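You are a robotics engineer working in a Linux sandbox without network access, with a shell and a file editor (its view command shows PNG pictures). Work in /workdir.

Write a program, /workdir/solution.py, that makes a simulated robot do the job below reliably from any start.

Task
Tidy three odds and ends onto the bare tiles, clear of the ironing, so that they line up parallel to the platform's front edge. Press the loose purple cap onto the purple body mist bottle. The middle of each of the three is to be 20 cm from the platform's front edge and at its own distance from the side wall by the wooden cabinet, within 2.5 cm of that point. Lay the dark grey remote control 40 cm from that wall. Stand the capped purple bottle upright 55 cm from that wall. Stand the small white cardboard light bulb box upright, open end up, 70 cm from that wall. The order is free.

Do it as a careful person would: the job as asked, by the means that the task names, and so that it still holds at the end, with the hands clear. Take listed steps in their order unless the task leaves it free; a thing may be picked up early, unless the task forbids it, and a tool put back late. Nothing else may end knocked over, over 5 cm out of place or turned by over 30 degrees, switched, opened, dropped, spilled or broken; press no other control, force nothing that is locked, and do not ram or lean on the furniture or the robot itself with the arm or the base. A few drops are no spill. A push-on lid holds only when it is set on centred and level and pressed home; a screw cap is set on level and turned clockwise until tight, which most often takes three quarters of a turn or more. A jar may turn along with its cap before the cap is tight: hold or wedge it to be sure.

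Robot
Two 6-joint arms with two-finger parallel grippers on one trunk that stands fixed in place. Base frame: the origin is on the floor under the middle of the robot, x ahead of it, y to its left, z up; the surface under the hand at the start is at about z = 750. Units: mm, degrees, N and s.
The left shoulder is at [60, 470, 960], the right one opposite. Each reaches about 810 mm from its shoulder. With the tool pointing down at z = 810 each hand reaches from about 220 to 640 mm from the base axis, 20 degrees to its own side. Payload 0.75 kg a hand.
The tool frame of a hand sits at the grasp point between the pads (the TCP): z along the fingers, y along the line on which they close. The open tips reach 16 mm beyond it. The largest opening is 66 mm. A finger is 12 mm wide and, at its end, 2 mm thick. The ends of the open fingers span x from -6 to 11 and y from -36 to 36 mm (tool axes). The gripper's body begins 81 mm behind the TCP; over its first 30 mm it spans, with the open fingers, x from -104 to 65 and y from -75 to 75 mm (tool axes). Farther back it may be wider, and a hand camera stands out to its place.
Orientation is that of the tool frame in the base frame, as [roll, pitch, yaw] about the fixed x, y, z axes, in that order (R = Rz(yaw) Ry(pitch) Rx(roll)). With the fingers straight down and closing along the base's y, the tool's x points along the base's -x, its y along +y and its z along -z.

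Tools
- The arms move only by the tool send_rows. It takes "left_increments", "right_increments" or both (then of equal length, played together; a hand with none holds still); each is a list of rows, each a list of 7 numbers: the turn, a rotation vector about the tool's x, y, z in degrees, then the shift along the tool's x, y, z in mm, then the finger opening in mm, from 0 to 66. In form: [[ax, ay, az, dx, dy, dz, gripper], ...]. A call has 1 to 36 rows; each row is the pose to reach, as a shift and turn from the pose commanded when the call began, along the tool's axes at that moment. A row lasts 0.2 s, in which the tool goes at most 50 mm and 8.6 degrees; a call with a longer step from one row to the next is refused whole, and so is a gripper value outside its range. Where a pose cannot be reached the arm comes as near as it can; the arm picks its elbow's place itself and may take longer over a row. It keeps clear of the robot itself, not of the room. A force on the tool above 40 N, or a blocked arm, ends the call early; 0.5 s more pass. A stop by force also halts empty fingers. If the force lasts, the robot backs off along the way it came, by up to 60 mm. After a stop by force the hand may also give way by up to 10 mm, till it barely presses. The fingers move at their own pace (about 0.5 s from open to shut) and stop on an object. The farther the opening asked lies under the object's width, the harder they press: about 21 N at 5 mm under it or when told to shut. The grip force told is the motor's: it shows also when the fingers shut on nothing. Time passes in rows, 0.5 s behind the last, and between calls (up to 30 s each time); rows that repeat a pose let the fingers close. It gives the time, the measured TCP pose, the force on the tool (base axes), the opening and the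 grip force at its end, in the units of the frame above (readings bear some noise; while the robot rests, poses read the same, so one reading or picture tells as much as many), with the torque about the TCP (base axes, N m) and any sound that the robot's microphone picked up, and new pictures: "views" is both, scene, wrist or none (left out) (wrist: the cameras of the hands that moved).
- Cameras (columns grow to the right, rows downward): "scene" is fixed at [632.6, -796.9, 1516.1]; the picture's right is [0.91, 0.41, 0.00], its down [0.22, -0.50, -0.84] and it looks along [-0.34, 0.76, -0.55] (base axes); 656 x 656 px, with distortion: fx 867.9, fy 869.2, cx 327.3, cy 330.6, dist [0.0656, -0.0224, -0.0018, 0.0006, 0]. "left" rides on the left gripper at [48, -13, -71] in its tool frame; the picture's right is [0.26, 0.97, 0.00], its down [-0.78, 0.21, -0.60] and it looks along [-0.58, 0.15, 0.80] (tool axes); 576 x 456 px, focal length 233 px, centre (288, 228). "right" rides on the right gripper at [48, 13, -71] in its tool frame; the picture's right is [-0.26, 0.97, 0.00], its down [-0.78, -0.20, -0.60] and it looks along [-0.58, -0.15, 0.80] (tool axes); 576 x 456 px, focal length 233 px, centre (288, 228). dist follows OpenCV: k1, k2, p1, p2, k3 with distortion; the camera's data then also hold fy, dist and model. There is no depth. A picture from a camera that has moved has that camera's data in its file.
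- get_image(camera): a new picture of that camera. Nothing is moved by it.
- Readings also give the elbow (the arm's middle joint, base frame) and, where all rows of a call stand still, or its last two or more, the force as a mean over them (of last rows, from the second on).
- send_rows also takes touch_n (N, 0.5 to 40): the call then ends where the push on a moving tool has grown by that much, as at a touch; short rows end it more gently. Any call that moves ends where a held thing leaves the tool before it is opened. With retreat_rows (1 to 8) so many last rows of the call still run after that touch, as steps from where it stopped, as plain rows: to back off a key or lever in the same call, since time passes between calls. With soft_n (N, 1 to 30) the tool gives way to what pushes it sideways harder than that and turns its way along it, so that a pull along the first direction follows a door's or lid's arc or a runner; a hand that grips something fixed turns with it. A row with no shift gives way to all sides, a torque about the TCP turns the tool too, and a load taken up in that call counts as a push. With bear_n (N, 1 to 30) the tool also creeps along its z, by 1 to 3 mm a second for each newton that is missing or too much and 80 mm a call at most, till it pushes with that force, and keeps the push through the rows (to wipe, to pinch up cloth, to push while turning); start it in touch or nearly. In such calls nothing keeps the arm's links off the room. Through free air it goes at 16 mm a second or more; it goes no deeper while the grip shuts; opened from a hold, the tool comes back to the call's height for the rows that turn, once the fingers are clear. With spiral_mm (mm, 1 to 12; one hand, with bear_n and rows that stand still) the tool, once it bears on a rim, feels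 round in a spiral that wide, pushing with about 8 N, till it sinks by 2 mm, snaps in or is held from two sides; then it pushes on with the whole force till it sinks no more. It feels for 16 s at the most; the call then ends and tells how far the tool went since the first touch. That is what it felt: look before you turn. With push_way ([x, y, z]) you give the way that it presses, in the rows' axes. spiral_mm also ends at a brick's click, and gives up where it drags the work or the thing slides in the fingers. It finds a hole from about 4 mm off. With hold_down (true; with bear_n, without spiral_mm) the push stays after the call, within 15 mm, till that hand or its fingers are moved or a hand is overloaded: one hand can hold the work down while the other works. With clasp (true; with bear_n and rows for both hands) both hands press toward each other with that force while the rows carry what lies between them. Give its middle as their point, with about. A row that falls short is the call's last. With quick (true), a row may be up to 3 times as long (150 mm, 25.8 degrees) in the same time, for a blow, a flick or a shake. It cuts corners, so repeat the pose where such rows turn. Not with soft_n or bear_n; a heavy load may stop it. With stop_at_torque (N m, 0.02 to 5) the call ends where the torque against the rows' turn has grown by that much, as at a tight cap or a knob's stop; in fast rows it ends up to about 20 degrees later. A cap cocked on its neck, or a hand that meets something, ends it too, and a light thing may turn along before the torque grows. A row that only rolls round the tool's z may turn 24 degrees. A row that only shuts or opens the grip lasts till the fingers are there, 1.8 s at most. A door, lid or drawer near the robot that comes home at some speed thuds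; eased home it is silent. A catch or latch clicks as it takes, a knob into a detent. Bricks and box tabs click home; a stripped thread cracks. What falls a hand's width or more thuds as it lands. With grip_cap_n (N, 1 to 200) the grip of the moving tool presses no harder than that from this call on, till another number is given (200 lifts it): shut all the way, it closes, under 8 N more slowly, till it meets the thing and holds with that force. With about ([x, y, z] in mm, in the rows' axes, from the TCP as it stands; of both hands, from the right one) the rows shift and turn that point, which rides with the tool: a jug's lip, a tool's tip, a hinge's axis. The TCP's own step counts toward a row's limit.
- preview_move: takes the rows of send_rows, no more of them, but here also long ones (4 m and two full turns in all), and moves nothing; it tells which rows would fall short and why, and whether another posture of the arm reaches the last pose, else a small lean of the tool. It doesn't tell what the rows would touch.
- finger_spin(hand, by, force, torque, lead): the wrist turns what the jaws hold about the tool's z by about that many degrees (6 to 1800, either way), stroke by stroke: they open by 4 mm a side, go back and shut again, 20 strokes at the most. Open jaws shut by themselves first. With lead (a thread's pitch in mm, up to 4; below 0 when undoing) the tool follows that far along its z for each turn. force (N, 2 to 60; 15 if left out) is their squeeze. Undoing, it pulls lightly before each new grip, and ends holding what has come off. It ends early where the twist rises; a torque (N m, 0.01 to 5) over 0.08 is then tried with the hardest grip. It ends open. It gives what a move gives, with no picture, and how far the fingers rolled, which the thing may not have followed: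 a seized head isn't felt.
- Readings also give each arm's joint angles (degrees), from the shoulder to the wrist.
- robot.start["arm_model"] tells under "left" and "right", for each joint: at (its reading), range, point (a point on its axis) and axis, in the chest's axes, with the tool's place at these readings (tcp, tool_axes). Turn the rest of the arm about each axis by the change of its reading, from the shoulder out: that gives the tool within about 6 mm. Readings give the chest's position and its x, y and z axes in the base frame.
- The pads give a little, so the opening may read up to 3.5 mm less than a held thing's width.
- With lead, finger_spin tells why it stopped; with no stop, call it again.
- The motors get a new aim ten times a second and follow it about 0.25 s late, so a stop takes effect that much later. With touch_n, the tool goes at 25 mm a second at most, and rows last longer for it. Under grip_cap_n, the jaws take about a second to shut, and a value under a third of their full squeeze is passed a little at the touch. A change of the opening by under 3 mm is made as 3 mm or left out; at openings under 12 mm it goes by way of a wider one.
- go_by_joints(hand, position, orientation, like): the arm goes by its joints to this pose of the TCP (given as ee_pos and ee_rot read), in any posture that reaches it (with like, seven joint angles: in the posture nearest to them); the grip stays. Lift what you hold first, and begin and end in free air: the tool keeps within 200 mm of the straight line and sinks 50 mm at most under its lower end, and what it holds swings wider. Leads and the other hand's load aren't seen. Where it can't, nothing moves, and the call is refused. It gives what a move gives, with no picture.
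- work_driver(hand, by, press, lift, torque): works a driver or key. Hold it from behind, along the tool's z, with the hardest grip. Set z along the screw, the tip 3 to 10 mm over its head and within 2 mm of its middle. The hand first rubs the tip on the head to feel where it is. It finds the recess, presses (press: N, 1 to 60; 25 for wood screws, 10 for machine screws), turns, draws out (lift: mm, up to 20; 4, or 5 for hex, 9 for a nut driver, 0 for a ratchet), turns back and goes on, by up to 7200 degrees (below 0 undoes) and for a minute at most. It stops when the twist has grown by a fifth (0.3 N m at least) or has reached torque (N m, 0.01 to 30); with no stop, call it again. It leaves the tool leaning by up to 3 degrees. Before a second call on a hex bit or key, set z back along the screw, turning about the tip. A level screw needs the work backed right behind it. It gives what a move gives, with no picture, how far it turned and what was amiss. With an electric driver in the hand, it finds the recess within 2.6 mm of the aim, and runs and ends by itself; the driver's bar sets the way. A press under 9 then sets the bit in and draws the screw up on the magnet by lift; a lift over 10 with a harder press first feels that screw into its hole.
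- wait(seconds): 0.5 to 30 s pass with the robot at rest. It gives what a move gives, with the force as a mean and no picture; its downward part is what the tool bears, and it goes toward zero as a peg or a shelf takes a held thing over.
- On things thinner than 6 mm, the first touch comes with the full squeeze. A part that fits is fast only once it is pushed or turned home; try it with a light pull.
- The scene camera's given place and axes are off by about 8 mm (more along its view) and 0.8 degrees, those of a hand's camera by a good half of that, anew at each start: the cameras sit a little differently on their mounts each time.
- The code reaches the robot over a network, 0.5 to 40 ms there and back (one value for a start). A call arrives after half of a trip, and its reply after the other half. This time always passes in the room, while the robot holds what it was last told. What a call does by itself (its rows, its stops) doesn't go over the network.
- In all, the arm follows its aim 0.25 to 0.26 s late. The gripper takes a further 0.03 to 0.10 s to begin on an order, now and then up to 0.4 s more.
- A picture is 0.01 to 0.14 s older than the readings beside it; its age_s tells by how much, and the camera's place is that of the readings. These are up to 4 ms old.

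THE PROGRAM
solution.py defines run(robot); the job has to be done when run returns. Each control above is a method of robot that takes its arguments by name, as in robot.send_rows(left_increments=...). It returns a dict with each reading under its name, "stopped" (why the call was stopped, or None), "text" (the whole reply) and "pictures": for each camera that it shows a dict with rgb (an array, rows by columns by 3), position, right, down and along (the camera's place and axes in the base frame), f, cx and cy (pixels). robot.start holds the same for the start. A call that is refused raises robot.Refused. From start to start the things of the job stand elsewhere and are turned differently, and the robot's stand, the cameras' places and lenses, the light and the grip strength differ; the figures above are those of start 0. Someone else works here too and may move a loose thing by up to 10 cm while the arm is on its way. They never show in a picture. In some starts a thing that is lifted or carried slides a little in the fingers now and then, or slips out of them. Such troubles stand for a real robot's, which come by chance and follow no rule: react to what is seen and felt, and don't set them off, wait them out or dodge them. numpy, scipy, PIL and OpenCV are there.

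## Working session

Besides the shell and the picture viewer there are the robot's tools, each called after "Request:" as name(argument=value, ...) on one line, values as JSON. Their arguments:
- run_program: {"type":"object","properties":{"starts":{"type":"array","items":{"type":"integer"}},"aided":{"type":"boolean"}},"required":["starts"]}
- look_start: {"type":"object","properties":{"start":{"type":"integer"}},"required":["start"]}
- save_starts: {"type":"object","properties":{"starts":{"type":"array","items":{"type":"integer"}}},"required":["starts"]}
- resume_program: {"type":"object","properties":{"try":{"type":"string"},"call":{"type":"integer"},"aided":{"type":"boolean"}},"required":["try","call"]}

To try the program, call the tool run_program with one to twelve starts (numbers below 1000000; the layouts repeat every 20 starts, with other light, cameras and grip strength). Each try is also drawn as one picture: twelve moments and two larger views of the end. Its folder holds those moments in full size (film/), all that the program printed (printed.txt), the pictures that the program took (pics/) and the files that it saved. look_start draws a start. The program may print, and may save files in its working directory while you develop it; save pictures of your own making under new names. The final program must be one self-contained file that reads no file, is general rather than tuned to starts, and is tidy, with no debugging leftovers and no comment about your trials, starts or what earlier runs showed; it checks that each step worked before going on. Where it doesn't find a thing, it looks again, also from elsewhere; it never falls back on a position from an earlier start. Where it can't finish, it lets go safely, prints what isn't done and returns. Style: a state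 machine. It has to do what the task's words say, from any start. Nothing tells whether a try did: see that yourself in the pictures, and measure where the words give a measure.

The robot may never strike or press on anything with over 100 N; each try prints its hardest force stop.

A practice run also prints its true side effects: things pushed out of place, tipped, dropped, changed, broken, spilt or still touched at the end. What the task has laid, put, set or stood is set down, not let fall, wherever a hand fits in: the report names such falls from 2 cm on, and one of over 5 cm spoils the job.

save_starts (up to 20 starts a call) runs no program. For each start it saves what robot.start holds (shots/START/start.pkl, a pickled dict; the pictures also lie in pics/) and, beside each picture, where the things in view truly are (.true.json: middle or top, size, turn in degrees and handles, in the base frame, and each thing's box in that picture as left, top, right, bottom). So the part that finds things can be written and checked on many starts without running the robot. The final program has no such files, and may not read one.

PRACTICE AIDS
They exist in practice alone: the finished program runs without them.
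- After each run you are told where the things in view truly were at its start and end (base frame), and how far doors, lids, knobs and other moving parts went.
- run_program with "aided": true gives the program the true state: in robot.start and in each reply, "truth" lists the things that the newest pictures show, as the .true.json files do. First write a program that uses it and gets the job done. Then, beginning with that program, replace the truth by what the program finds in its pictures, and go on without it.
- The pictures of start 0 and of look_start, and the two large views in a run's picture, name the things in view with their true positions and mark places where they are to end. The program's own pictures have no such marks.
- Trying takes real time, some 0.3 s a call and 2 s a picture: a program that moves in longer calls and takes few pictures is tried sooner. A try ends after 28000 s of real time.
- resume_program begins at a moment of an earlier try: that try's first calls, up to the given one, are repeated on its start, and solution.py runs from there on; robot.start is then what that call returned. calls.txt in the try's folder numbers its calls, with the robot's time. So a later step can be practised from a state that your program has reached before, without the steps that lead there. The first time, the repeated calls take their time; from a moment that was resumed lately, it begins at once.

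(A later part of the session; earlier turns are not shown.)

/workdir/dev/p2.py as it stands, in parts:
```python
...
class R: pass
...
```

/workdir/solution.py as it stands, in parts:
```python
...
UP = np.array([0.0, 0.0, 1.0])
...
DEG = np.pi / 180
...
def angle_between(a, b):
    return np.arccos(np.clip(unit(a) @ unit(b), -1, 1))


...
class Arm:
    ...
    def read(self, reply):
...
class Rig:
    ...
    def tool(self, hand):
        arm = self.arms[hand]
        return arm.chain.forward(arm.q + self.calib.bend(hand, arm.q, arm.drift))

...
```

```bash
            self.rgb = cv2.undistort(self.rgb, lens, np.array(picture["dist"], float))
'''+s[b:]
s=s.replace('''    GRID, SCENE = slice(0, 4), slice(4, 10)
    ARM = {"left": 10, "right": 26}''','''    GRID = slice(0, 4)
    ARM = {"left": 4, "right": 20}''')
s=s.replace("1.5, 10, 10, 10, np.full(3, 0.8 * DEG), ARM_SPREAD, ARM_SPREAD]","1.5, ARM_SPREAD, ARM_SPREAD]")
a=s.index('        if view.camera == "scene":');b=s.index('        hand, first = view.camera')
s=s[:a]+s[b:]
open('/workdir/src/b_calib.py','w').write(s)
E
cat > src/d_things.py <<'E'


# ---------------------------------------------------------------- shapes

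def rings(sections, count=48):
    """Points on level rings, each a rounded rectangle: height, half length, half width, corner radius."""
    angle = (np.arange(count) + 0.5) * 2 * np.pi / count
    way = np.c_[np.cos(angle), np.sin(angle)]
    return np.vstack([np.c_[np.sign(way) * [a - r, b - r] + way * r, np.full(count, z)] for z, a, b, r in sections])


def lathe(*profile):
    return rings([(z, r, r, r) for z, r in profile])


def block(low, high, spacing=25):
    axes = [np.linspace(a, b, int(np.ceil((b - a) / spacing)) + 1) for a, b in zip(low, high)]
    return np.stack(np.meshgrid(*axes), -1).reshape(-1, 3)


def finger(opening, side):
    """Points that enclose one finger, in tool axes."""
    sections = np.array([[-81, -32, 30, 44], [-62, -26, 27, 44], [-40, -21, 23, 36], [-20, -15, 17, 20], [0, -8, 12, 10], [16, -2, 8, 2.5]])
    z = np.r_[-81:0:13.5, 0, 8, 16]
    low, high, thick = (np.interp(z, sections[:, 0], sections[:, k]) for k in (1, 2, 3))
    return np.vstack([np.c_[low + a * (high - low), side * (opening / 2 + b * thick), z] for a in (0, 0.5, 1) for b in (0, 0.5, 1)])


BODY = np.vstack([block((-104, -75, -111), (65, 75, -81)), block((28, -38, -102), (80, 38, -55)),
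                  block((-70, -70, -230), (70, 70, -130), 35)])
GRIPPER = np.vstack([BODY, finger(OPEN, 1), finger(OPEN, -1)])


class Thing:
    """A thing of the job. Its frame lies in the middle of its foot, z up its axis, y across the grip."""

    def __init__(self, name, size, parts, turns, grip_height, grip_force):
        self.name, self.half, self.height = name, np.array(size[:2]) / 2, size[2]
        self.parts, self.turns = parts, turns
        self.grip_height, self.grip_force = grip_height, grip_force
        self.round = turns > 4
        self.pose = None

    def middle(self, pose=None):
        return (pose or self.pose).apply(UP * self.height / 2)

    def shell(self):
        return np.vstack(self.parts)

    def lean(self):
        return angle_between(self.pose.R[:, 2], UP)

    def frames(self, pose):
        """The frames that fit the thing just as well, since it looks the same when turned."""
        return [pose @ Pose(turn(UP * 2 * np.pi * k / self.turns), np.zeros(3)) for k in range(self.turns)]

    def gap(self, points, pose=None):
        """The least distance of points from the block or cylinder that encloses the thing."""
        local = (pose or self.pose).local(points)
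        side = np.hypot(local[:, 0], local[:, 1])[:, None] - self.half[0] if self.round else np.abs(local[:, :2]) - self.half
        out = np.c_[side, np.abs(local[:, 2] - self.height / 2) - self.height / 2]
        return (np.linalg.norm(np.maximum(out, 0), axis=1) + np.minimum(out.max(1), 0)).min()


SEAT = 118.0    # height of the cap's rim over the bottle's foot when it is home


def make_things():
    bottle = Thing("bottle", (43, 43, 136), [lathe((0, 21.5), (103, 21.5), (115, 19), (121, 8)), lathe((119, 8), (136, 8))],
                   turns=24, grip_height=85, grip_force=25)
    cap = Thing("cap", (43, 43, 32), [lathe((0, 21.5), (30, 21.5), (32, 20))], turns=24, grip_height=22, grip_force=20)
    box = Thing("box", (62, 62, 118), [rings([(0, 30, 30, 2), (85, 30, 30, 2), (118, 25, 25, 2)])],
                turns=4, grip_height=76, grip_force=18)
    remote = Thing("remote", (150, 44, 17), [rings([(0, 73, 20, 12), (8, 75, 22, 14), (16, 73, 20, 12)])],
                   turns=2, grip_height=20.5, grip_force=25)
    return bottle, cap, box, remote
E
cat > src/f_plan.py <<'E'


# ---------------------------------------------------------------- planning

HIGH = 180      # over the tiles, a tool this high passes over everything
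LIFT = 25       # a thing is carried this high
FROM_EDGE = 200
FROM_WALL = {"remote": 400, "bottle": 550, "box": 700}


def above(tool):
    return tool.shifted(UP * max(FLOOR + HIGH - tool.p[2], 40))


def viewpoint(tool):
    """A high pose from which the hand's camera sees what the tool is to take."""
    high, back = above(tool), -tool.R[:, 2] * [1, 1, 0]
    return high.shifted(back * min((high.p[2] - tool.p[2]) / max(-tool.R[2, 2], 0.1), 220))


class Move:
    """One pick and place: the thing's frame goes from start by way of the route to the target."""

    def __init__(self, hand, thing, grasp, start, route, target):
        self.hand, self.thing, self.grasp = hand, thing, grasp
        self.start, self.route, self.target = start, route, target
        self.onto_bottle = False


class Planner:
    """Finds moves that the arms can reach without touching anything else."""

    def __init__(self, rig, things, site):
        self.rig, self.things, self.site = rig, things, site
        self.bottle, self.cap = things[:2]

    def spot(self, from_edge, from_wall):
        return self.site.apply([from_edge, -from_wall, 0])

    def goal(self, thing):
        return self.spot(FROM_EDGE, FROM_WALL[thing.name])

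    def room(self, points, others):
        """The least distance of points from other things, the wall and the robot's own table."""
        table = np.maximum(points[:, 0] - 170, points[:, 2] - 845).min()
        return min([table, -self.site.local(points)[:, 1].max()] + [thing.gap(points) for thing in others])

    def strain(self, hand, tool):
        """How awkward a pose is for the arm; it grows toward a stretched elbow and a straight wrist."""
        chain = self.rig.arms[hand].chain
        q = chain.posture(tool)
        if q is None or np.abs(q - chain.limits.T).min() < 5 * DEG or ((q < chain.limits[:, 0]) | (q > chain.limits[:, 1])).any():
            return np.inf
        elbow, roll, bend = q[2:5] / DEG
        return np.inf if elbow < 30 or bend < 18 else max(0, 55 - elbow) / 15 + max(0, 36 - bend) / 8 + (roll / 100) ** 2

    def stances(self, hand, thing, frames, grasp, others):
        """The best frames of the thing for the hand to come down on with this grasp, and their costs."""
        found = []
        for frame, cost in frames:
            tool = frame @ grasp
            if tool.R[2, 2] > -0.15 or abs(tool.R[2, 1]) > 0.15 or self.strain(hand, tool) == np.inf:
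                continue
            poses = [tool, tool.shifted(UP * 35), above(tool), viewpoint(tool)]
            strain, body = max(self.strain(hand, pose) for pose in poses), tool.apply(BODY)
            if strain == np.inf or body[:, 2].min() < FLOOR + 6 or thing.gap(body, frame) < 3:
                continue
            room = min(self.room(pose.apply(GRIPPER), others) for pose in poses)
            if room > 6:
                tilt = angle_between(tool.R[:, 2], -UP) / DEG
                askew = tool.R[:, 1] @ heading(bearing(tool.p - self.rig.arms[hand].chain.shoulder))
                found.append((cost + strain + max(0, 30 - room) / 10 + ((tilt - 15) / 25) ** 2 + askew ** 2, frame))
        return sorted(found, key=lambda item: item[0])[:3]

    def passable(self, hand, thing, grasp, frames, others):
        shell = thing.shell()[::3]
        for a, b in zip(frames, frames[1:]):
            a, b = a @ grasp, b @ grasp
            twist = a.twist_to(b)
            for share in np.linspace(0, 1, 2 + int(np.linalg.norm(twist[:3]) / 15 + np.linalg.norm(twist[3:]) / (8 * DEG))):
                tool = a.nudged(twist * share)
                load = (tool @ grasp.inverse()).apply(shell)
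                if (self.room(load, others) < 10 or self.room(tool.apply(GRIPPER), others) < 6
                        or self.strain(hand, tool) == np.inf):
                    return False
        return True

    def route(self, hand, thing, grasp, start, target, others, lift):
        """The thing's frames along a level way from over its start to over its target, or None."""
        ends = [start @ grasp, target @ grasp]
        height = max(end.p[2] for end in ends) + lift
        first, last = (end.shifted(UP * (height - end.p[2])) for end in ends)
        twist = first.twist_to(last)
        side = cross(UP, unit(twist[:3]))
        detours = [[]] + [[first.nudged(twist * share).shifted(side * wide * sign)]
                          for wide in (35, 70, 110) for share in (0.5, 0.15, 0.85) for sign in (1, -1)]
        for detour in detours:
            frames = [tool @ grasp.inverse() for tool in [first, *detour, last]]
            if self.passable(hand, thing, grasp, frames, others):
                return frames
        return None

    def carry(self, thing, targets, onto=None):
        """The easiest move that takes the thing to one of the target frames, or None."""
        others = [other for other in self.things if other is not thing and other.pose]
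        beyond = [other for other in others if other is not onto]
        around = beyond if thing.pose.p[2] > FLOOR + SEAT - 20 and thing is self.cap else others
        starts = [(frame, 0) for frame in thing.frames(thing.pose)]
        point = UP * (thing.grip_height if thing.lean() < 135 * DEG else thing.height - thing.grip_height)
        options = []
        for hand in HANDS:
            for pitch in np.arange(-180, 180, 7.5) * DEG:
                grasp = Pose(attitude(0, pitch), point)
                picks = self.stances(hand, thing, starts, grasp, around)
                places = self.stances(hand, thing, targets, grasp, beyond) if picks else []
                options += [(a + b + np.linalg.norm(start.twist_to(target)[3:]) / 4, hand, grasp, start, target)
                            for a, start in picks for b, target in places]
        for _, hand, grasp, start, target in sorted(options, key=lambda option: option[0])[:15]:
            route = self.route(hand, thing, grasp, start, target, beyond, 50 if onto else LIFT)
            if route:
                move = Move(hand, thing, grasp, start, route, target)
                move.onto_bottle = onto is not None
                return move
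        return None

    def standing(self, thing, spot, square=False):
        """The thing's frames when it stands at a spot, with costs that favour sides parallel to the edge."""
        angles = (90, 270) if square and thing.turns == 2 else range(0, 360, 15)
        return [(Pose(self.site.R @ turn(UP * angle * DEG), spot), 1.5 * (square and thing.turns == 4 and angle % 90 > 0))
                for angle in angles]

    def direct(self, thing):
        """The move that finishes a thing: the cap goes onto the bottle, all else to its goal."""
        if thing is not self.cap:
            return self.carry(thing, self.standing(thing, self.goal(thing), square=True))
        if self.bottle.pose is None or max(self.bottle.lean(), thing.lean()) > 20 * DEG:
            return None
        return self.carry(thing, self.standing(thing, self.bottle.pose.apply(UP * SEAT)), onto=self.bottle)

    def would_help(self, helper, pose, thing):
        kept, helper.pose = helper.pose, pose
        helps = self.direct(thing) is not None
        helper.pose = kept
        return helps

    def roundabout(self, thing, helpers, bare):
        """A move that makes the direct one possible: of something in the way, or of the thing to a handier spot."""
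        spots = [self.spot(a, b) for a in range(70, 270, 45) for b in range(200, 1050, 50)]
        for helper in helpers:
            if helper is not thing and not self.would_help(helper, None, thing):
                continue
            others = [other for other in self.things if other is not helper and other.pose]
            radius = np.linalg.norm(helper.half)
            free = [spot for spot in spots if bare(spot, radius + 15) and self.room(spot[None] + UP * 10, others) > radius + 35]
            towards = helper.middle() if helper is not thing else self.spot(160, 680)
            free.sort(key=lambda spot: np.linalg.norm(spot - towards))
            if helper is not thing and helper is not self.cap:
                move = self.direct(helper)
                if move and self.would_help(helper, move.target, thing):
                    return move
            for spot in free[:14]:
                move = self.carry(helper, self.standing(helper, spot))
                if move and self.would_help(helper, move.target, thing):
                    return move
        return None
E
cat > src/g_job.py <<'E'


# ---------------------------------------------------------------- the job

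# Where the left hand looks from: place, azimuth and tilt in degrees. The right hand mirrors it.
CALIBRATION_STATIONS = [((400, 220, 1000), -60, 0), ((400, 200, 1000), -40, 25), ((370, 460, 1000), 60, -10)]
OVERVIEW_STATIONS = [((380, 300, 1090), -100, -5), ((450, 200, 1090), -15, 12), ((380, 420, 1100), 20, -15)]
SPARE_STATIONS = [((430, 220, 1020), -45, 15), ((330, 250, 1050), -30, -20), ((480, 400, 1040), 10, 15),
                  ((330, 430, 1020), 40, -15)]


class Job:
    """The state machine: each state does one step, checks it and names the next state."""
    MOST_MOVES = 20
    GOAL_TOLERANCE = 12

    def __init__(self, robot):
        self.rig = Rig(robot)
        self.things = make_things()
        self.bottle, self.cap, self.box, self.remote = self.things
        self.sight = Sight(self.rig.calib, self.things)
        self.planner = self.move = None
        self.capped = self.holding = False
        self.moves = 0

    def run(self):
        state = self.survey
        while state:
            try:
                state = state()
            except (Setback, self.rig.robot.Refused) as trouble:
                print(f"{state.__name__}: {trouble}")
                state = self.after_setback(state)

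    def after_setback(self, state):
        self.moves += 1
        if state == self.finish or self.moves > self.MOST_MOVES + 4:
            return self.report
        if self.move:
            return self.put_back if self.holding and state != self.put_back else self.let_go
        return self.finish if self.moves > self.MOST_MOVES else self.look if self.planner else self.survey

    # ---- helpers

    def go_to(self, station):
        (x, y, z), azimuth, tilt = station
        self.rig.travel({hand: Pose(attitude(side * azimuth * DEG, tilt * DEG), [x, side * y, z])
                         for hand, side in zip(HANDS, (1, -1))})

    def tour(self, stations):
        views = []
        for station in stations:
            self.go_to(station)
            views += self.rig.take(*HANDS)
        return views

    def loose(self):
        return [thing for thing in self.things if not (thing is self.cap and self.capped)]

    def done(self, thing):
        if thing is self.cap:
            return self.capped
        return (thing.pose is not None and thing.lean() < 8 * DEG
                and np.linalg.norm((thing.middle() - self.planner.goal(thing))[:2]) < self.GOAL_TOLERANCE)

    def check_hold(self):
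        """Makes sure that the thing is in the fingers, and sees how it sits there."""
        move, arm = self.move, self.rig.arms[self.move.hand]
        if arm.grip < 3 or not -8 < arm.width - 2 * move.thing.half[1] < 3:
            self.holding = False
            raise Setback(f"the {move.thing.name} is not in the fingers")
        view = self.rig.look(move.hand)
        move.grasp = self.sight.in_hand(move.thing, view, move.grasp)
        move.thing.pose = view.tool @ move.grasp.inverse()
        return view

    # ---- states

    def survey(self):
        """Calibrates the arms and cameras, and measures the front edge and the side wall."""
        self.rig.take_command()
        views = []
        for stations in (CALIBRATION_STATIONS + OVERVIEW_STATIONS, SPARE_STATIONS + OVERVIEW_STATIONS[-1:]):
            new = self.tour(stations)
            views += new
            self.rig.calib.views += new
            site = self.sight.site(views) if self.rig.calib.solve() else None
            if site:
                self.planner = Planner(self.rig, self.things, site)
                return self.look if self.sight.search(self.loose(), views[-2 * len(OVERVIEW_STATIONS):]) else self.decide
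        print("The front edge and the side wall could not be measured.")
        return self.finish

    def look(self):
        """Finds all things afresh, from more places if one is missing."""
        views = []
        for stations in (OVERVIEW_STATIONS, SPARE_STATIONS + OVERVIEW_STATIONS[-1:]):
            new = self.tour(stations)
            self.rig.calib.add(new)
            views += new
            if not self.sight.search(self.loose(), views):
                break
        return self.decide

    def decide(self):
        """Picks the next move: bottle, cap, box and remote in turn, making room where it is needed."""
        known = [thing for thing in self.loose() if thing.pose]
        for thing in known if self.moves < self.MOST_MOVES else ():
            if not self.done(thing):
                helpers = sorted(known, key=lambda other: (self.done(other), other is thing))
                self.move = self.planner.direct(thing) or self.planner.roundabout(thing, helpers, self.sight.bare)
                if self.move:
                    self.moves += 1
                    self.move.thing.pose = self.move.start
                    return self.approach
        return self.finish

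    def approach(self):
        """Looks at the thing from near by, then from just over it, and brings the fingers round it."""
        move, rig, thing = self.move, self.rig, self.move.thing
        rig.travel({move.hand: viewpoint(thing.pose @ move.grasp)})
        views = [rig.look(move.hand)]
        self.sight.confirm(thing, views, within=15)
        tool = thing.pose @ move.grasp
        hover = tool.shifted(UP * (thing.pose.apply(thing.shell())[:, 2].max() + 30 - tool.p[2]))
        rig.move(move.hand, above(tool), hover)
        views.append(rig.look(move.hand))
        self.sight.confirm(thing, views, within=8)
        play = (OPEN - 2 * thing.half[1]) / 2
        within = (3, min(0.3 * play, 2.5), 4)
        tool = thing.pose @ move.grasp
        rig.settle(move.hand, tool.shifted(UP * (hover.p[2] - tool.p[2])), within)
        if not rig.lower(move.hand, tool, within) and rig.tool(move.hand).p[2] > tool.p[2] + 4:
            raise Setback(f"the fingers met something on their way down to the {thing.name}")
        views.append(rig.look(move.hand))
        self.sight.confirm(thing, views, within=6)
        return self.grip

    def grip(self):
        """Closes the fingers, which centre the thing, and lifts it."""
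        move, rig, thing = self.move, self.rig, self.move.thing
        rig.settle(move.hand, thing.pose @ move.grasp, (2, 2, 2.5), tries=2)
        held = rig.tool(move.hand).inverse() @ thing.pose
        rig.jaws(move.hand, 2 * thing.half[1] - 16, thing.grip_force)
        self.holding = True
        move.grasp = Pose(move.grasp.R, -move.grasp.R @ (held.p * [1, 0, 1]))
        move.start = rig.tool(move.hand) @ move.grasp.inverse()
        self.check_hold()
        rig.move(move.hand, rig.tool(move.hand).shifted(UP * LIFT), pace=8)
        self.check_hold()
        return self.carry

    def carry(self):
        """Takes the thing along its route, in stretches, with an eye on how it sits in the fingers."""
        move, rig = self.move, self.rig
        for frame in move.route:
            for _ in range(12):
                tool = rig.tool(move.hand)
                twist = tool.twist_to(frame @ move.grasp)
                length = np.linalg.norm(twist[:3]) + 60 * np.linalg.norm(twist[3:])
                if length < 10:
                    break
                rig.move(move.hand, tool.nudged(twist / np.ceil(length / 150)), pace=15)
                self.check_hold()
        return self.press if move.onto_bottle else self.set_down

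    def set_down(self):
        """Lowers the thing until it rests on the tiles."""
        move, rig = self.move, self.rig
        tool = move.target @ move.grasp
        rig.settle(move.hand, tool.shifted(UP * 15), (2, 2, 4), tries=2)
        rig.lower(move.hand, tool.shifted(-UP * 2.5))
        rig.relax(move.hand)
        self.check_hold()
        if move.thing.pose.apply(move.thing.shell())[:, 2].min() > rig.calib.floor + 6:
            raise Setback(f"the {move.thing.name} did not reach the tiles")
        return self.let_go

    def press(self):
        """Centres the cap over the neck, lowers it onto the shoulder and presses until it snaps."""
        move, rig, arm = self.move, self.rig, self.rig.arms[self.move.hand]
        rig.heard.clear()
        for _ in range(3):
            views = []
            for height in (32, 24):
                views.append(self.check_hold())
                self.sight.confirm(self.bottle, views, within=15, held=self.cap)
                move.target = Pose(move.target.R, self.bottle.pose.apply(UP * SEAT))
                rig.settle(move.hand, (move.target @ move.grasp).shifted(UP * height), (1, 1, 3))
            tool = move.target @ move.grasp
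            rig.lower(move.hand, tool.shifted(UP), within=(1.5, 1.5, 4))
            for _ in range(10):
                if any("snap" in sound for sound in rig.heard) or arm.force[2] > 30:
                    break
                rig.bear_down(move.hand, tool, 2.5)
            rig.relax(move.hand)
            if any("snap" in sound for sound in rig.heard):
                self.capped = True
                self.bottle.parts.append(self.cap.parts[0] + UP * SEAT)
                self.bottle.height, self.cap.pose = SEAT + self.cap.height, None
                return self.let_go
            rig.move(move.hand, tool.shifted(UP * 40), pace=8, free=False)
        raise Setback("the cap did not snap on")

    def put_back(self):
        """After a setback, sets down what is still held: the cap where it was taken, all else where it is."""
        move, rig = self.move, self.rig
        self.check_hold()
        if move.onto_bottle and move.thing.pose.p[2] > rig.calib.floor + 2 * LIFT:
            rig.move(move.hand, above(rig.tool(move.hand)), above(move.start @ move.grasp), pace=15)
        height = (rig.tool(move.hand) @ move.grasp.inverse()).apply(move.thing.shell())[:, 2].min() - rig.calib.floor
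        rig.lower(move.hand, rig.tool(move.hand).shifted(-UP * (height + 2)))
        rig.relax(move.hand)
        return self.let_go

    def let_go(self):
        """Opens the fingers and draws the hand up and away."""
        move, rig = self.move, self.rig
        self.holding = False
        rig.jaws(move.hand, OPEN)
        tool = rig.tool(move.hand)
        if tool.p[2] < FLOOR + HIGH - 10:
            for height in (12, 25, 45):
                rig.move(move.hand, tool.shifted(UP * height), pace=8, free=height > 30)
            rig.move(move.hand, above(tool))
        self.move = None
        return self.look

    def finish(self):
        self.go_to(OVERVIEW_STATIONS[-1])
        return self.report

    def report(self):
        left = ["press the cap onto the bottle" if thing is self.cap else f"put the {thing.name} in its place"
                for thing in self.things if not (self.planner and self.done(thing))]
        print("Not done: " + "; ".join(left) + "." if left else "All done.")


def run(robot):
    Job(robot).run()
E
cat > dev/stub.py <<'E'

class Sight:
    """truth stand-in"""
    KEY={'bottle':'bottle','cap':'cap','box':'box','remote':'control'}
    def __init__(s,calib,things): s.calib,s.things=calib,things
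    def true(s,thing,old=None):
        t=SPY.truth[s.KEY[thing.name]];W=truth_frame(SPY,s)[0]
        R=W.R@turn(UP*(t['yaw']+(90 if thing.name=='remote' else 0))*DEG)
        h={'bottle':136}.get(thing.name,thing.height)
        p=Pose(R,W.apply(t['centre'])-UP*h/2)
        if old is not None:
            if thing.round: p.R=turn(UP*bearing(old.R[:,0]))
            else: p=min(thing.frames(p),key=lambda f:np.linalg.norm(f.twist_to(old)[3:]))
        return p
    def site(s,views):
        W,off=truth_frame(SPY,s);return Pose(W.R,W.apply(np.array([210,680,750.])+off))
    def search(s,things,views):
        for t in things: t.pose=s.true(t)
        return []
    def confirm(s,thing,views,within,held=None):
        p=s.true(thing,thing.pose)
        if np.linalg.norm(p.p-thing.pose.p)>within: raise Setback('moved '+thing.name)
        thing.pose=p
    def in_hand(s,thing,view,grasp):
        old=view.tool@grasp.inverse();p=s.true(thing,old);d=thing.middle(p)-thing.middle(old)
        return old.shifted(d).inverse()@view.tool if np.linalg.norm(d)>1.5 else grasp
    def bare(s,spot,r):
        W,off=truth_frame(SPY,s);q=W.local(spot)-off
        return q[0]+r<475 and np.linalg.norm(q[:2]-[300,-280])>r+20
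E
cat > dev/trace.py <<'E'

import pickle,time as _time
np.set_printoptions(precision=1,suppress=True,linewidth=170)
class Spy:
    def __init__(s,robot): s.r=robot;s.start=robot.start;s.Refused=robot.Refused;s.truth={};s.n=0;s.log=[];s.state='';s.note(robot.start)
    def note(s,r):
        s.fresh=[]
        for t in r.get('truth',[]) or []: s.truth[t['name'].split()[-1]]=t;s.fresh.append(t['name'].split()[-1])
    def __getattr__(s,k):
        def f(**kw):
            r=getattr(s.r,k)(**kw);s.n+=1;s.note(r)
            extra=[l[:110] for l in r['text'].split('\n') if not l.startswith(('left','right','chest','clock','taken','stops so far','stopped'))]
            if extra: print('   #',s.n,extra)
            s.log.append((k,kw,{a:b for a,b in r.items() if a!='pictures'},s.state))
            return r
        return f
def truth_frame(spy,rig):
    off=np.array(spy.truth['platform']['top'])-[770,-70,750];g=rig.calib.grid
    node=np.array([400,200,750.])+off
    k=np.round((node-g.p)/400)*[400,400,0]
    return Pose(g.R,g.apply(k)-g.R@node),off
def run(robot):
    global SPY
    SPY=spy=Spy(robot);job=Job(spy);rig=job.rig;fr=[];t0=_time.process_time();T=[]
    for v in rig.calib.views: v.truth=dict(spy.truth);v.tag='start'
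    take=rig.take
    def take2(*h):
        out=[]
        for a in h:
            v,=take(a);v.truth=dict(spy.truth);v.fresh=spy.fresh;v.tag=spy.state;v.call=spy.n;out.append(v)
            v.job=dict(thing=job.move and job.move.thing.name,holding=job.holding,capped=job.capped,grasp=job.move and (job.move.grasp.R,job.move.grasp.p),poses={t.name:t.pose and (t.pose.R,t.pose.p) for t in job.things})
        return out
    rig.take=take2
    for h,arm in rig.arms.items():
        def wrapf(arm=arm,f=arm.learn_friction):
            fr.append((arm.hand,arm.q.copy(),arm.q_command.copy(),arm.moved.copy(),arm.band(arm.q),arm.bias.copy(),arm.stiction.copy()));f()
        arm.learn_friction=wrapf
    for name in 'survey look decide approach grip carry set_down press put_back let_go finish report'.split():
        def mk(name,f):
            def g():
                spy.state=name;T.append(f'{name}@{spy.n}');r=f()
                if name=='decide' and job.move:
                    m=job.move;d=lambda p:f'{p.p[:2].round()} az {bearing(cross(p.R[:,1],UP))/DEG:.0f} t {np.arcsin(p.R[:,2]@cross(p.R[:,1],UP))/DEG:.0f}'
                    print('MOVE',spy.n,m.hand,m.thing.name,d(m.start@m.grasp),'->',d(m.target@m.grasp),'via',len(m.route)-2)
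                return r
            g.__name__=name;return g
        setattr(job,name,mk(name,getattr(job,name)))
    try: job.run()
    finally:
        print('cpu %.0f'%(_time.process_time()-t0),'pics',len(rig.calib.views))
        pickle.dump(spy.log,open('log.pkl','wb'));pickle.dump(fr,open('fr.pkl','wb'));open('states.txt','w').write(' '.join(T))
        out=[]
        for v in rig.calib.views:
            out.append(dict(camera=v.camera,png=cv2.imencode('.png',v.rgb)[1],focal=v.focal,centre=v.centre,q=v.q,drift=v.drift,opening=v.opening,given=(v.given.R,v.given.p),pose=(v.pose.R,v.pose.p),tool=v.tool and (v.tool.R,v.tool.p),
               **{k:getattr(v,k,None) for k in('truth','fresh','tag','call','job')}))
        pickle.dump(({k:v for k,v in spy.start.items() if k!='pictures'},rig.calib.x,out),open('views.pkl','wb'))
E
cat src/[a-d]*.py dev/stub.py src/[f-g]*.py dev/trace.py > solution.py; df -h /workdir | tail -1; du -sh runs/012_start0/*
cd dev; python - <<'E'
s=open('lib.py').read()
s=s.replace("v.__dict__.update(d);","v.__dict__.update(d)\n        if 'png' in d: v.rgb=cv2.imdecode(d['png'],1)\n        ")
open('lib.py','w').write(s)
E
cat > p2.py <<'E'
from lib import *
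import json
def scene(i):
    T={}
    for f in glob.glob(f'../shots/{i}/pics/*.true.json'):
        d=json.load(open(f))
        for t in (d if isinstance(d,list) else d.get('things',d)): T[t['name'].split()[-1]]=t
    return T
class R: pass
st=pickle.load(open('../shots/0/start.pkl','rb'))
rig=R();rig.arms={h:Arm(h,st) for h in HANDS}
def desc(m):
    d=lambda p:f'{p.p[:2].round()} az {bearing(cross(p.R[:,1],UP))/DEG:.0f} t {np.arcsin(p.R[:,2]@cross(p.R[:,1],UP))/DEG:.0f}'
    return f'{m.hand[0]} {m.thing.name} {d(m.start@m.grasp)}>{d(m.target@m.grasp)} v{len(m.route)-2}'
def play(i,rng=None,verbose=True):
    T=scene(i);off=np.array(T['platform']['top'])-[770,-70,750]
    things=make_things();b,c,x,r=things
    for t,k,dy in((b,'bottle',0),(x,'box',0),(r,'control',90)): t.pose=Pose(turn(UP*(T[k]['yaw']+dy)*DEG),[*T[k]['centre'][:2],750])
    c.pose=Pose(np.eye(3),np.array([320,-50,750])+off)
    J=Job.__new__(Job);J.things=things;J.bottle,J.cap,J.box,J.remote=things;J.capped=False;J.moves=0
    J.planner=Planner(rig,things,Pose(np.eye(3),np.array([210,680,750.])+off))
    J.sight=R();J.sight.bare=lambda s,r:(s-off)[0]+r<475 and np.linalg.norm((s-off)[:2]-[300,-280])>r+20
    out=[];t0=time.time();victim=rng.choice(4) if rng else None
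    while J.decide()==J.approach:
        m=J.move
        if victim is not None and m.thing is things[victim]:
            victim=None;t=m.thing;old=t.pose
            for _ in range(100):
                t.pose=old.shifted(heading(rng.uniform(0,7))*rng.uniform(40,100));P=t.pose.apply(t.shell())
                if min(o.gap(P) for o in things if o is not t and o.pose)>10 and (P-off)[:,0].min()>215 and (P-off)[:,1].max()<670: break
            out.append(f'MOVED {t.name} {t.pose.p[:2].round()}');continue
        out.append(desc(m));m.thing.pose=m.target
        if m.onto_bottle: J.capped=True;b.height=150;c.pose=None
    ok=all(J.done(t) for t in things)
    if verbose or not ok: print(i,ok,f'{time.time()-t0:.0f}s',' | '.join(out))
    return ok,len(out),time.time()-t0
if __name__=='__main__':
    for i in range(20): play(i)
E
python p2.py
```

```text
/dev/vda        252G  2.1G   80G   3% /
4.0K	runs/012_start0/calls.txt
1.7M	runs/012_start0/film
888K	runs/012_start0/film.png
336K	runs/012_start0/log.pkl
19M	runs/012_start0/pics
4.0K	runs/012_start0/printed.txt
36K	runs/012_start0/solution.py
39M	runs/012_start0/views.pkl
0 True 2s l bottle [432.  27.] az -51 t 15>[410. 130.] az -45 t 15 v0 | l cap [320. -50.] az -105 t 22>[410. 130.] az -45 t 22 v0 | r box [ 262. -140.] az 170 t 15>[410. -20.] az 90 t 15 v0 | l remote [374. 424.] az -160 t 15>[410. 280.] az -90 t 15 v0
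1 True 2s l bottle [480.  33.] az -49 t 22>[410. 130.] az -75 t 22 v0 | l cap [320. -50.] az 75 t -22>[410. 130.] az 120 t -22 v0 | r box [ 285. -168.] az 103 t 15>[410. -20.] az 90 t 15 v0 | l remote [310. 486.] az 20 t -15>[410. 280.] az 90 t -15 v0
2 True 1s r bottle [495. -59.] az 11 t 38>[460.  80.] az 45 t 38 v0 | l cap [ 370. -100.] az -60 t 30>[460.  80.] az -60 t 30 v0 | r box [ 365. -240.] az 1 t 15>[460. -70.] az 0 t 15 v0 | l remote [397. 292.] az -160 t 15>[460. 230.] az -90 t 15 v0
3 True 2s l bottle [480.  34.] az -47 t 15>[410. 130.] az -45 t 15 v0 | l cap [320. -50.] az -45 t 22>[410. 130.] az -45 t 22 v0 | r box [ 366. -140.] az 54 t 15>[410. -20.] az 90 t 15 v0 | l remote [320. 485.] az 20 t -15>[410. 280.] az 90 t -15 v0
4 True 1s r bottle [ 510. -113.] az 87 t 38>[460.  80.] az 60 t 38 v0 | l cap [ 370. -100.] az -75 t 30>[460.  80.] az -60 t 30 v0 | r box [ 347. -225.] az -121 t 15>[460. -70.] az 0 t 15 v0 | l remote [342. 243.] az -160 t 15>[460. 230.] az -90 t 15 v0
5 True 2s l bottle [319.  88.] az -47 t -15>[410. 180.] az -45 t -15 v0 | l cap [320.   0.] az -60 t 15>[410. 180.] az -45 t 15 v0 | r box [ 408. -188.] az 161 t 23>[410.  30.] az 90 t 22 v0 | l remote [274. 343.] az 20 t -15>[410. 330.] az 90 t -15 v0
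6 True 2s l bottle [478. 130.] az -48 t 15>[410. 180.] az -45 t 15 v0 | l cap [320.   0.] az -30 t 22>[410. 180.] az -30 t 22 v0 | l box [405.  -4.] az -41 t 15>[410.  30.] az 0 t 15 v0 | l remote [313. 401.] az 20 t -15>[410. 330.] az 90 t -15 v0
7 True 2s l bottle [491.  31.] az -66 t 22>[460. 180.] az -60 t 23 v0 | l cap [370.   0.] az -30 t 22>[460. 180.] az -30 t 22 v0 | l box [461. -58.] az -66 t 30>[460.  30.] az 0 t 30 v0 | l remote [455. 456.] az -160 t 15>[460. 330.] az -90 t 15 v0
8 True 2s l bottle [411.  79.] az -43 t 15>[460.  80.] az -45 t 15 v0 | l cap [ 370. -100.] az -75 t 30>[460.  80.] az -60 t 30 v0 | r box [ 324. -229.] az 55 t -15>[460. -70.] az 180 t -15 v0 | l remote [409. 323.] az -160 t 15>[460. 230.] az -90 t 15 v0
9 True 2s l bottle [374. 128.] az -47 t 15>[410. 180.] az -45 t 15 v0 | l cap [320.   0.] az -75 t 15>[410. 180.] az -45 t 15 v0 | r box [ 302. -156.] az -145 t 22>[410.  30.] az 90 t 22 v0 | l remote [279. 363.] az 20 t -15>[410. 330.] az 90 t -15 v0
10 True 2s l bottle [386. -84.] az -66 t 30>[410.  80.] az -90 t 30 v0 | l cap [ 320. -100.] az -60 t 23>[410.  80.] az -60 t 23 v0 | r box [ 368. -199.] az 72 t 7>[410. -70.] az 90 t 7 v0 | l remote [342. 359.] az -160 t 15>[410. 230.] az -90 t 15 v0
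11 True 3s l bottle [395.   2.] az -50 t 15>[410.  80.] az -45 t 15 v0 | l cap [ 320. -100.] az 105 t -22>[410.  80.] az 120 t -22 v0 | r box [ 273. -229.] az -113 t -8>[410. -70.] az -90 t -7 v0 | l remote [357. 390.] az -160 t 15>[410. 230.] az -90 t 15 v0
12 True 3s l bottle [343.  26.] az -53 t 15>[410.  80.] az -45 t 15 v0 | l cap [ 320. -100.] az -60 t 23>[410.  80.] az -60 t 23 v0 | r box [ 347. -234.] az 21 t 7>[410. -70.] az 0 t 7 v0 | l remote [375. 408.] az -160 t 15>[410. 230.] az -90 t 15 v0
13 True 2s l bottle [447.  69.] az -47 t 15>[410. 180.] az -45 t 15 v0 | l cap [320.   0.] az -60 t 15>[410. 180.] az -45 t 15 v0 | r box [ 410. -175.] az 66 t 15>[410.  30.] az 90 t 15 v0 | l remote [336. 540.] az 20 t -15>[410. 330.] az 90 t -15 v0
14 True 2s l bottle [485. -24.] az -57 t 30>[460. 130.] az -75 t 30 v0 | l cap [370. -50.] az -45 t 22>[460. 130.] az -45 t 22 v0 | r box [ 478. -131.] az 83 t 22>[460. -20.] az 90 t 22 v0 | l remote [443. 337.] az -160 t 15>[460. 280.] az -90 t 15 v0
15 True 2s l bottle [438. 176.] az -43 t 15>[410. 180.] az -45 t 15 v0 | l cap [320.   0.] az 90 t -15>[410. 180.] az -30 t -15 v0 | r box [ 401. -114.] az 67 t 23>[410.  30.] az 90 t 22 v0 | l remote [327. 520.] az 20 t -15>[410. 330.] az 90 t -15 v0
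16 True 3s l bottle [370.  59.] az -46 t 15>[410. 130.] az -45 t 15 v0 | l cap [320. -50.] az -60 t 15>[410. 130.] az -45 t 15 v0 | r box [ 419. -275.] az 176 t 15>[410. -20.] az 90 t 15 v0 | l remote [280. 432.] az -160 t 15>[410. 280.] az -90 t 15 v0
17 True 2s l bottle [478. 203.] az -41 t 15>[410. 180.] az -45 t 15 v0 | l cap [320.   0.] az -60 t 15>[410. 180.] az -45 t 15 v0 | r box [ 430. -210.] az 60 t 15>[410.  30.] az 90 t 15 v0 | l remote [377. 442.] az 20 t -15>[410. 330.] az 90 t -15 v0
18 True 2s l bottle [432.  14.] az -49 t 15>[460. 130.] az -45 t 15 v0 | l cap [370. -50.] az 105 t -22>[460. 130.] az 120 t -22 v0 | r box [ 359. -179.] az 41 t -22>[460. -20.] az -90 t -22 v0 | l remote [391. 380.] az -160 t 15>[460. 280.] az -90 t 15 v0
19 True 3s l bottle [433.   8.] az -43 t 15>[410. 180.] az -45 t 15 v0 | l cap [320.   0.] az 105 t -15>[410. 180.] az -30 t -15 v0 | r box [ 306. -139.] az 104 t 22>[410.  30.] az 90 t 22 v0 | l remote [328. 422.] az 20 t -15>[410. 330.] az 90 t -15 v0
```

```bash
cd /workdir; python - <<'E'
s=open('src/f_plan.py').read()
s=s.replace('''        elbow, roll, bend = q[2:5] / DEG
        return np.inf if elbow < 30 or bend < 18 else max(0, 55 - elbow) / 15 + max(0, 36 - bend) / 8 + (roll / 100) ** 2
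''','''        elbow, roll, bend, spin = q[2:] / DEG
        if elbow < 30 or bend < 18:
            return np.inf
        return max(0, 55 - elbow) / 15 + max(0, 36 - bend) / 8 + (roll / 100) ** 2 + (spin / 80) ** 2
''')
s=s.replace('''        if q is None or np.abs(q - chain.limits.T).min() < 5 * DEG or ((q < chain.limits[:, 0]) | (q > chain.limits[:, 1])).any():
''','''        if q is None or np.minimum(q - chain.limits[:, 0], chain.limits[:, 1] - q).min() < 5 * DEG:
''')
s=s.replace("tilt = angle_between(tool.R[:, 2], -UP) / DEG","tilt = np.arcsin(-tool.R[2, 0]) / DEG")
open('src/f_plan.py','w').write(s)
E
cd dev; python p2.py | cut -c1-260 | sed 's/ v0//g; s/\[[^]]*\]//g'; cd ..; cat src/[a-d]*.py dev/stub.py src/[f-g]*.py dev/trace.py > solution.py
```

```text
0 True 2s l bottle  az -51 t 15> az -45 t 15 | l cap  az -90 t 22> az -45 t 22 | r box  az 80 t 7> az 90 t 7 | l remote  az 20 t 0> az -90 t 0
1 True 2s l bottle  az -49 t 15> az -45 t 15 | l cap  az -90 t 22> az -45 t 22 | r box  az 103 t 15> az 90 t 15 | l remote  az 20 t 0> az -90 t 0
2 True 2s r bottle  az 11 t 38> az 60 t 38 | l cap  az -60 t 30> az -60 t 30 | r box  az 1 t 8> az 0 t 7 | l remote  az 20 t 8> az -90 t 7
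3 True 2s l bottle  az -47 t 15> az -45 t 15 | l cap  az -45 t 22> az -45 t 22 | r box  az 54 t 15> az 90 t 15 | l remote  az 20 t 0> az -90 t 0
4 True 2s r bottle  az -3 t 37> az 60 t 38 | l cap  az -75 t 30> az -60 t 30 | r box  az 59 t 7> az 90 t 7 | l remote  az 20 t 8> az -90 t 7
5 True 2s l bottle  az -47 t 15> az -45 t 15 | l cap  az -60 t 15> az -45 t 15 | r box  az 71 t 15> az 90 t 15 | l remote  az 20 t -15> az 90 t -15
6 True 2s l bottle  az -48 t 15> az -45 t 15 | l cap  az -30 t 22> az -30 t 22 | r box  az 49 t 22> az 90 t 22 | l remote  az 20 t 0> az -90 t 0
7 True 2s l bottle  az -66 t 22> az -60 t 23 | l cap  az -30 t 22> az -30 t 22 | r box  az 24 t 22> az 45 t 22 | l remote  az 20 t 8> az -90 t 7
8 True 2s l bottle  az -43 t 15> az -45 t 15 | l cap  az -75 t 30> az -60 t 30 | r box  az 55 t 7> az 90 t 7 | l remote  az 20 t 8> az -90 t 7
9 True 2s l bottle  az -47 t 15> az -45 t 15 | l cap  az -75 t 15> az -45 t 15 | r box  az 35 t 15> az 90 t 15 | l remote  az 20 t -8> az 90 t -7
10 True 2s l bottle  az -66 t 22> az -60 t 23 | l cap  az -60 t 23> az -45 t 22 | r box  az 72 t 7> az 90 t 7 | l remote  az 20 t 0> az -90 t 0
11 True 2s l bottle  az -50 t 15> az -45 t 15 | l cap  az -90 t 22> az -45 t 22 | r box  az 67 t 7> az 90 t 7 | l remote  az 20 t 0> az -90 t 0
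12 True 2s l bottle  az -53 t 15> az -45 t 15 | l cap  az -60 t 23> az -45 t 22 | r box  az 21 t 7> az 90 t 7 | l remote  az 20 t 0> az -90 t 0
13 True 2s l bottle  az -47 t 15> az -45 t 15 | l cap  az -60 t 15> az -45 t 15 | r box  az 66 t 15> az 90 t 15 | l remote  az 20 t 0> az -90 t 0
14 True 1s l bottle  az -57 t 22> az -60 t 23 | l cap  az -45 t 22> az -45 t 22 | r box  az 83 t 22> az 90 t 22 | l remote  az 20 t 8> az -90 t 7
15 True 2s l bottle  az -43 t 15> az -45 t 15 | l cap  az -45 t 15> az -45 t 15 | r box  az 67 t 23> az 90 t 22 | l remote  az 20 t 0> az -90 t 0
16 True 2s l bottle  az -46 t 15> az -45 t 15 | l cap  az -60 t 15> az -45 t 15 | r box  az -4 t 15> az 90 t 15 | l remote  az 20 t -8> az 90 t -7
17 True 2s l bottle  az -41 t 15> az -45 t 15 | l cap  az -60 t 15> az -45 t 15 | r box  az 60 t 15> az 90 t 15 | l remote  az 20 t 0> az -90 t 0
18 True 2s l bottle  az -49 t 15> az -45 t 15 | l cap  az -75 t 22> az -45 t 22 | r box  az 41 t 15> az 45 t 15 | l remote  az 20 t 0> az -90 t 0
19 True 3s l bottle  az -43 t 15> az -45 t 15 | l cap  az -75 t 15> az -45 t 15 | r box  az 104 t 22> az 90 t 22 | l remote  az 20 t 0> az -90 t 0
```

Request:
run_program(starts=[0,2], aided=true)

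```text
start 0: the program ran to its end; ended at 262 s after 214 calls; force stops 0; side effects: none; picture: runs/014_start0/film.png
truly, at the start (base frame, mm): body mist bottle middle [432.0, 27.0, 818.0], turned 69.0 degrees; remote control middle [374.0, 424.0, 759.0], turned -70.0 degrees; tiled platform top [770.0, -70.0, 750.0], turned -90.0 degrees; light bulb box middle [262.0, -140.0, 809.0], turned 170.0 degrees; body mist cap middle [320.0, -50.0, 766.0], turned -90.0 degrees; pink eraser middle [300.0, -280.0, 755.0], turned -90.0 degrees
truly, at the end (base frame, mm): body mist bottle middle [412.0, 127.0, 818.0], turned 75.0 degrees; remote control middle [410.0, 280.0, 759.0], turned -180.0 degrees; light bulb box middle [410.0, -19.0, 809.0], turned 180.0 degrees; body mist cap middle [412.0, 127.0, 883.0], turned -45.0 degrees; pink eraser middle [300.0, -280.0, 755.0], turned -90.0 degrees
MOVE 20 left bottle [434.  27.] az -51 t 15 -> [412. 130.] az -45 t 15 via 0
MOVE 63 left cap [322. -50.] az -90 t 22 -> [413. 128.] az -45 t 22 via 0
   # 96 ['heard: snap']
MOVE 111 right box [ 265. -140.] az 80 t 7 -> [412. -20.] az 90 t 7 via 0
approach: moved box
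MOVE 129 right box [ 329. -201.] az 78 t 15 -> [412. -20.] az 90 t 15 via 0
MOVE 176 left remote [376. 424.] az 20 t 0 -> [412. 280.] az -90 t 0 via 0
All done.
cpu 25 pics 79

start 2: the program ran to its end; ended at 259 s after 216 calls; force stops 0; side effects: none; picture: runs/014_start2/film.png
truly, at the start (base frame, mm): body mist bottle middle [495.0, -59.0, 818.0], turned 131.0 degrees; remote control middle [397.0, 292.0, 759.0], turned -70.0 degrees; tiled platform top [820.0, -120.0, 750.0], turned -90.0 degrees; light bulb box middle [365.0, -240.0, 809.0], turned 1.0 degrees; body mist cap middle [370.0, -100.0, 766.0], turned -90.0 degrees; pink eraser middle [350.0, -330.0, 755.0], turned -90.0 degrees
truly, at the end (base frame, mm): body mist bottle middle [462.0, 82.0, 818.0], turned 134.0 degrees; remote control middle [460.0, 231.0, 759.0], turned -180.0 degrees; tiled platform top [820.0, -120.0, 750.0], turned -90.0 degrees; light bulb box middle [461.0, -69.0, 809.0], turned 0.0 degrees; pink eraser middle [350.0, -330.0, 755.0], turned -90.0 degrees; body mist cap middle [462.0, 82.0, 883.0], turned -75.0 degrees
MOVE 20 right bottle [491. -57.] az 56 t 30 -> [456.  82.] az 60 t 30 via 0
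MOVE 61 left cap [365. -99.] az -75 t 30 -> [457.  83.] az -60 t 30 via 0
   # 94 ['heard: snap']
MOVE 109 right box [ 360. -239.] az 1 t 7 -> [456. -68.] az 0 t 7 via 0
approach: moved box
MOVE 127 right box [ 446. -260.] az 4 t 15 -> [456. -68.] az 0 t 15 via 0
MOVE 178 left remote [392. 293.] az 20 t 7 -> [455. 232.] az -90 t 7 via 0
All done.
cpu 26 pics 79
```

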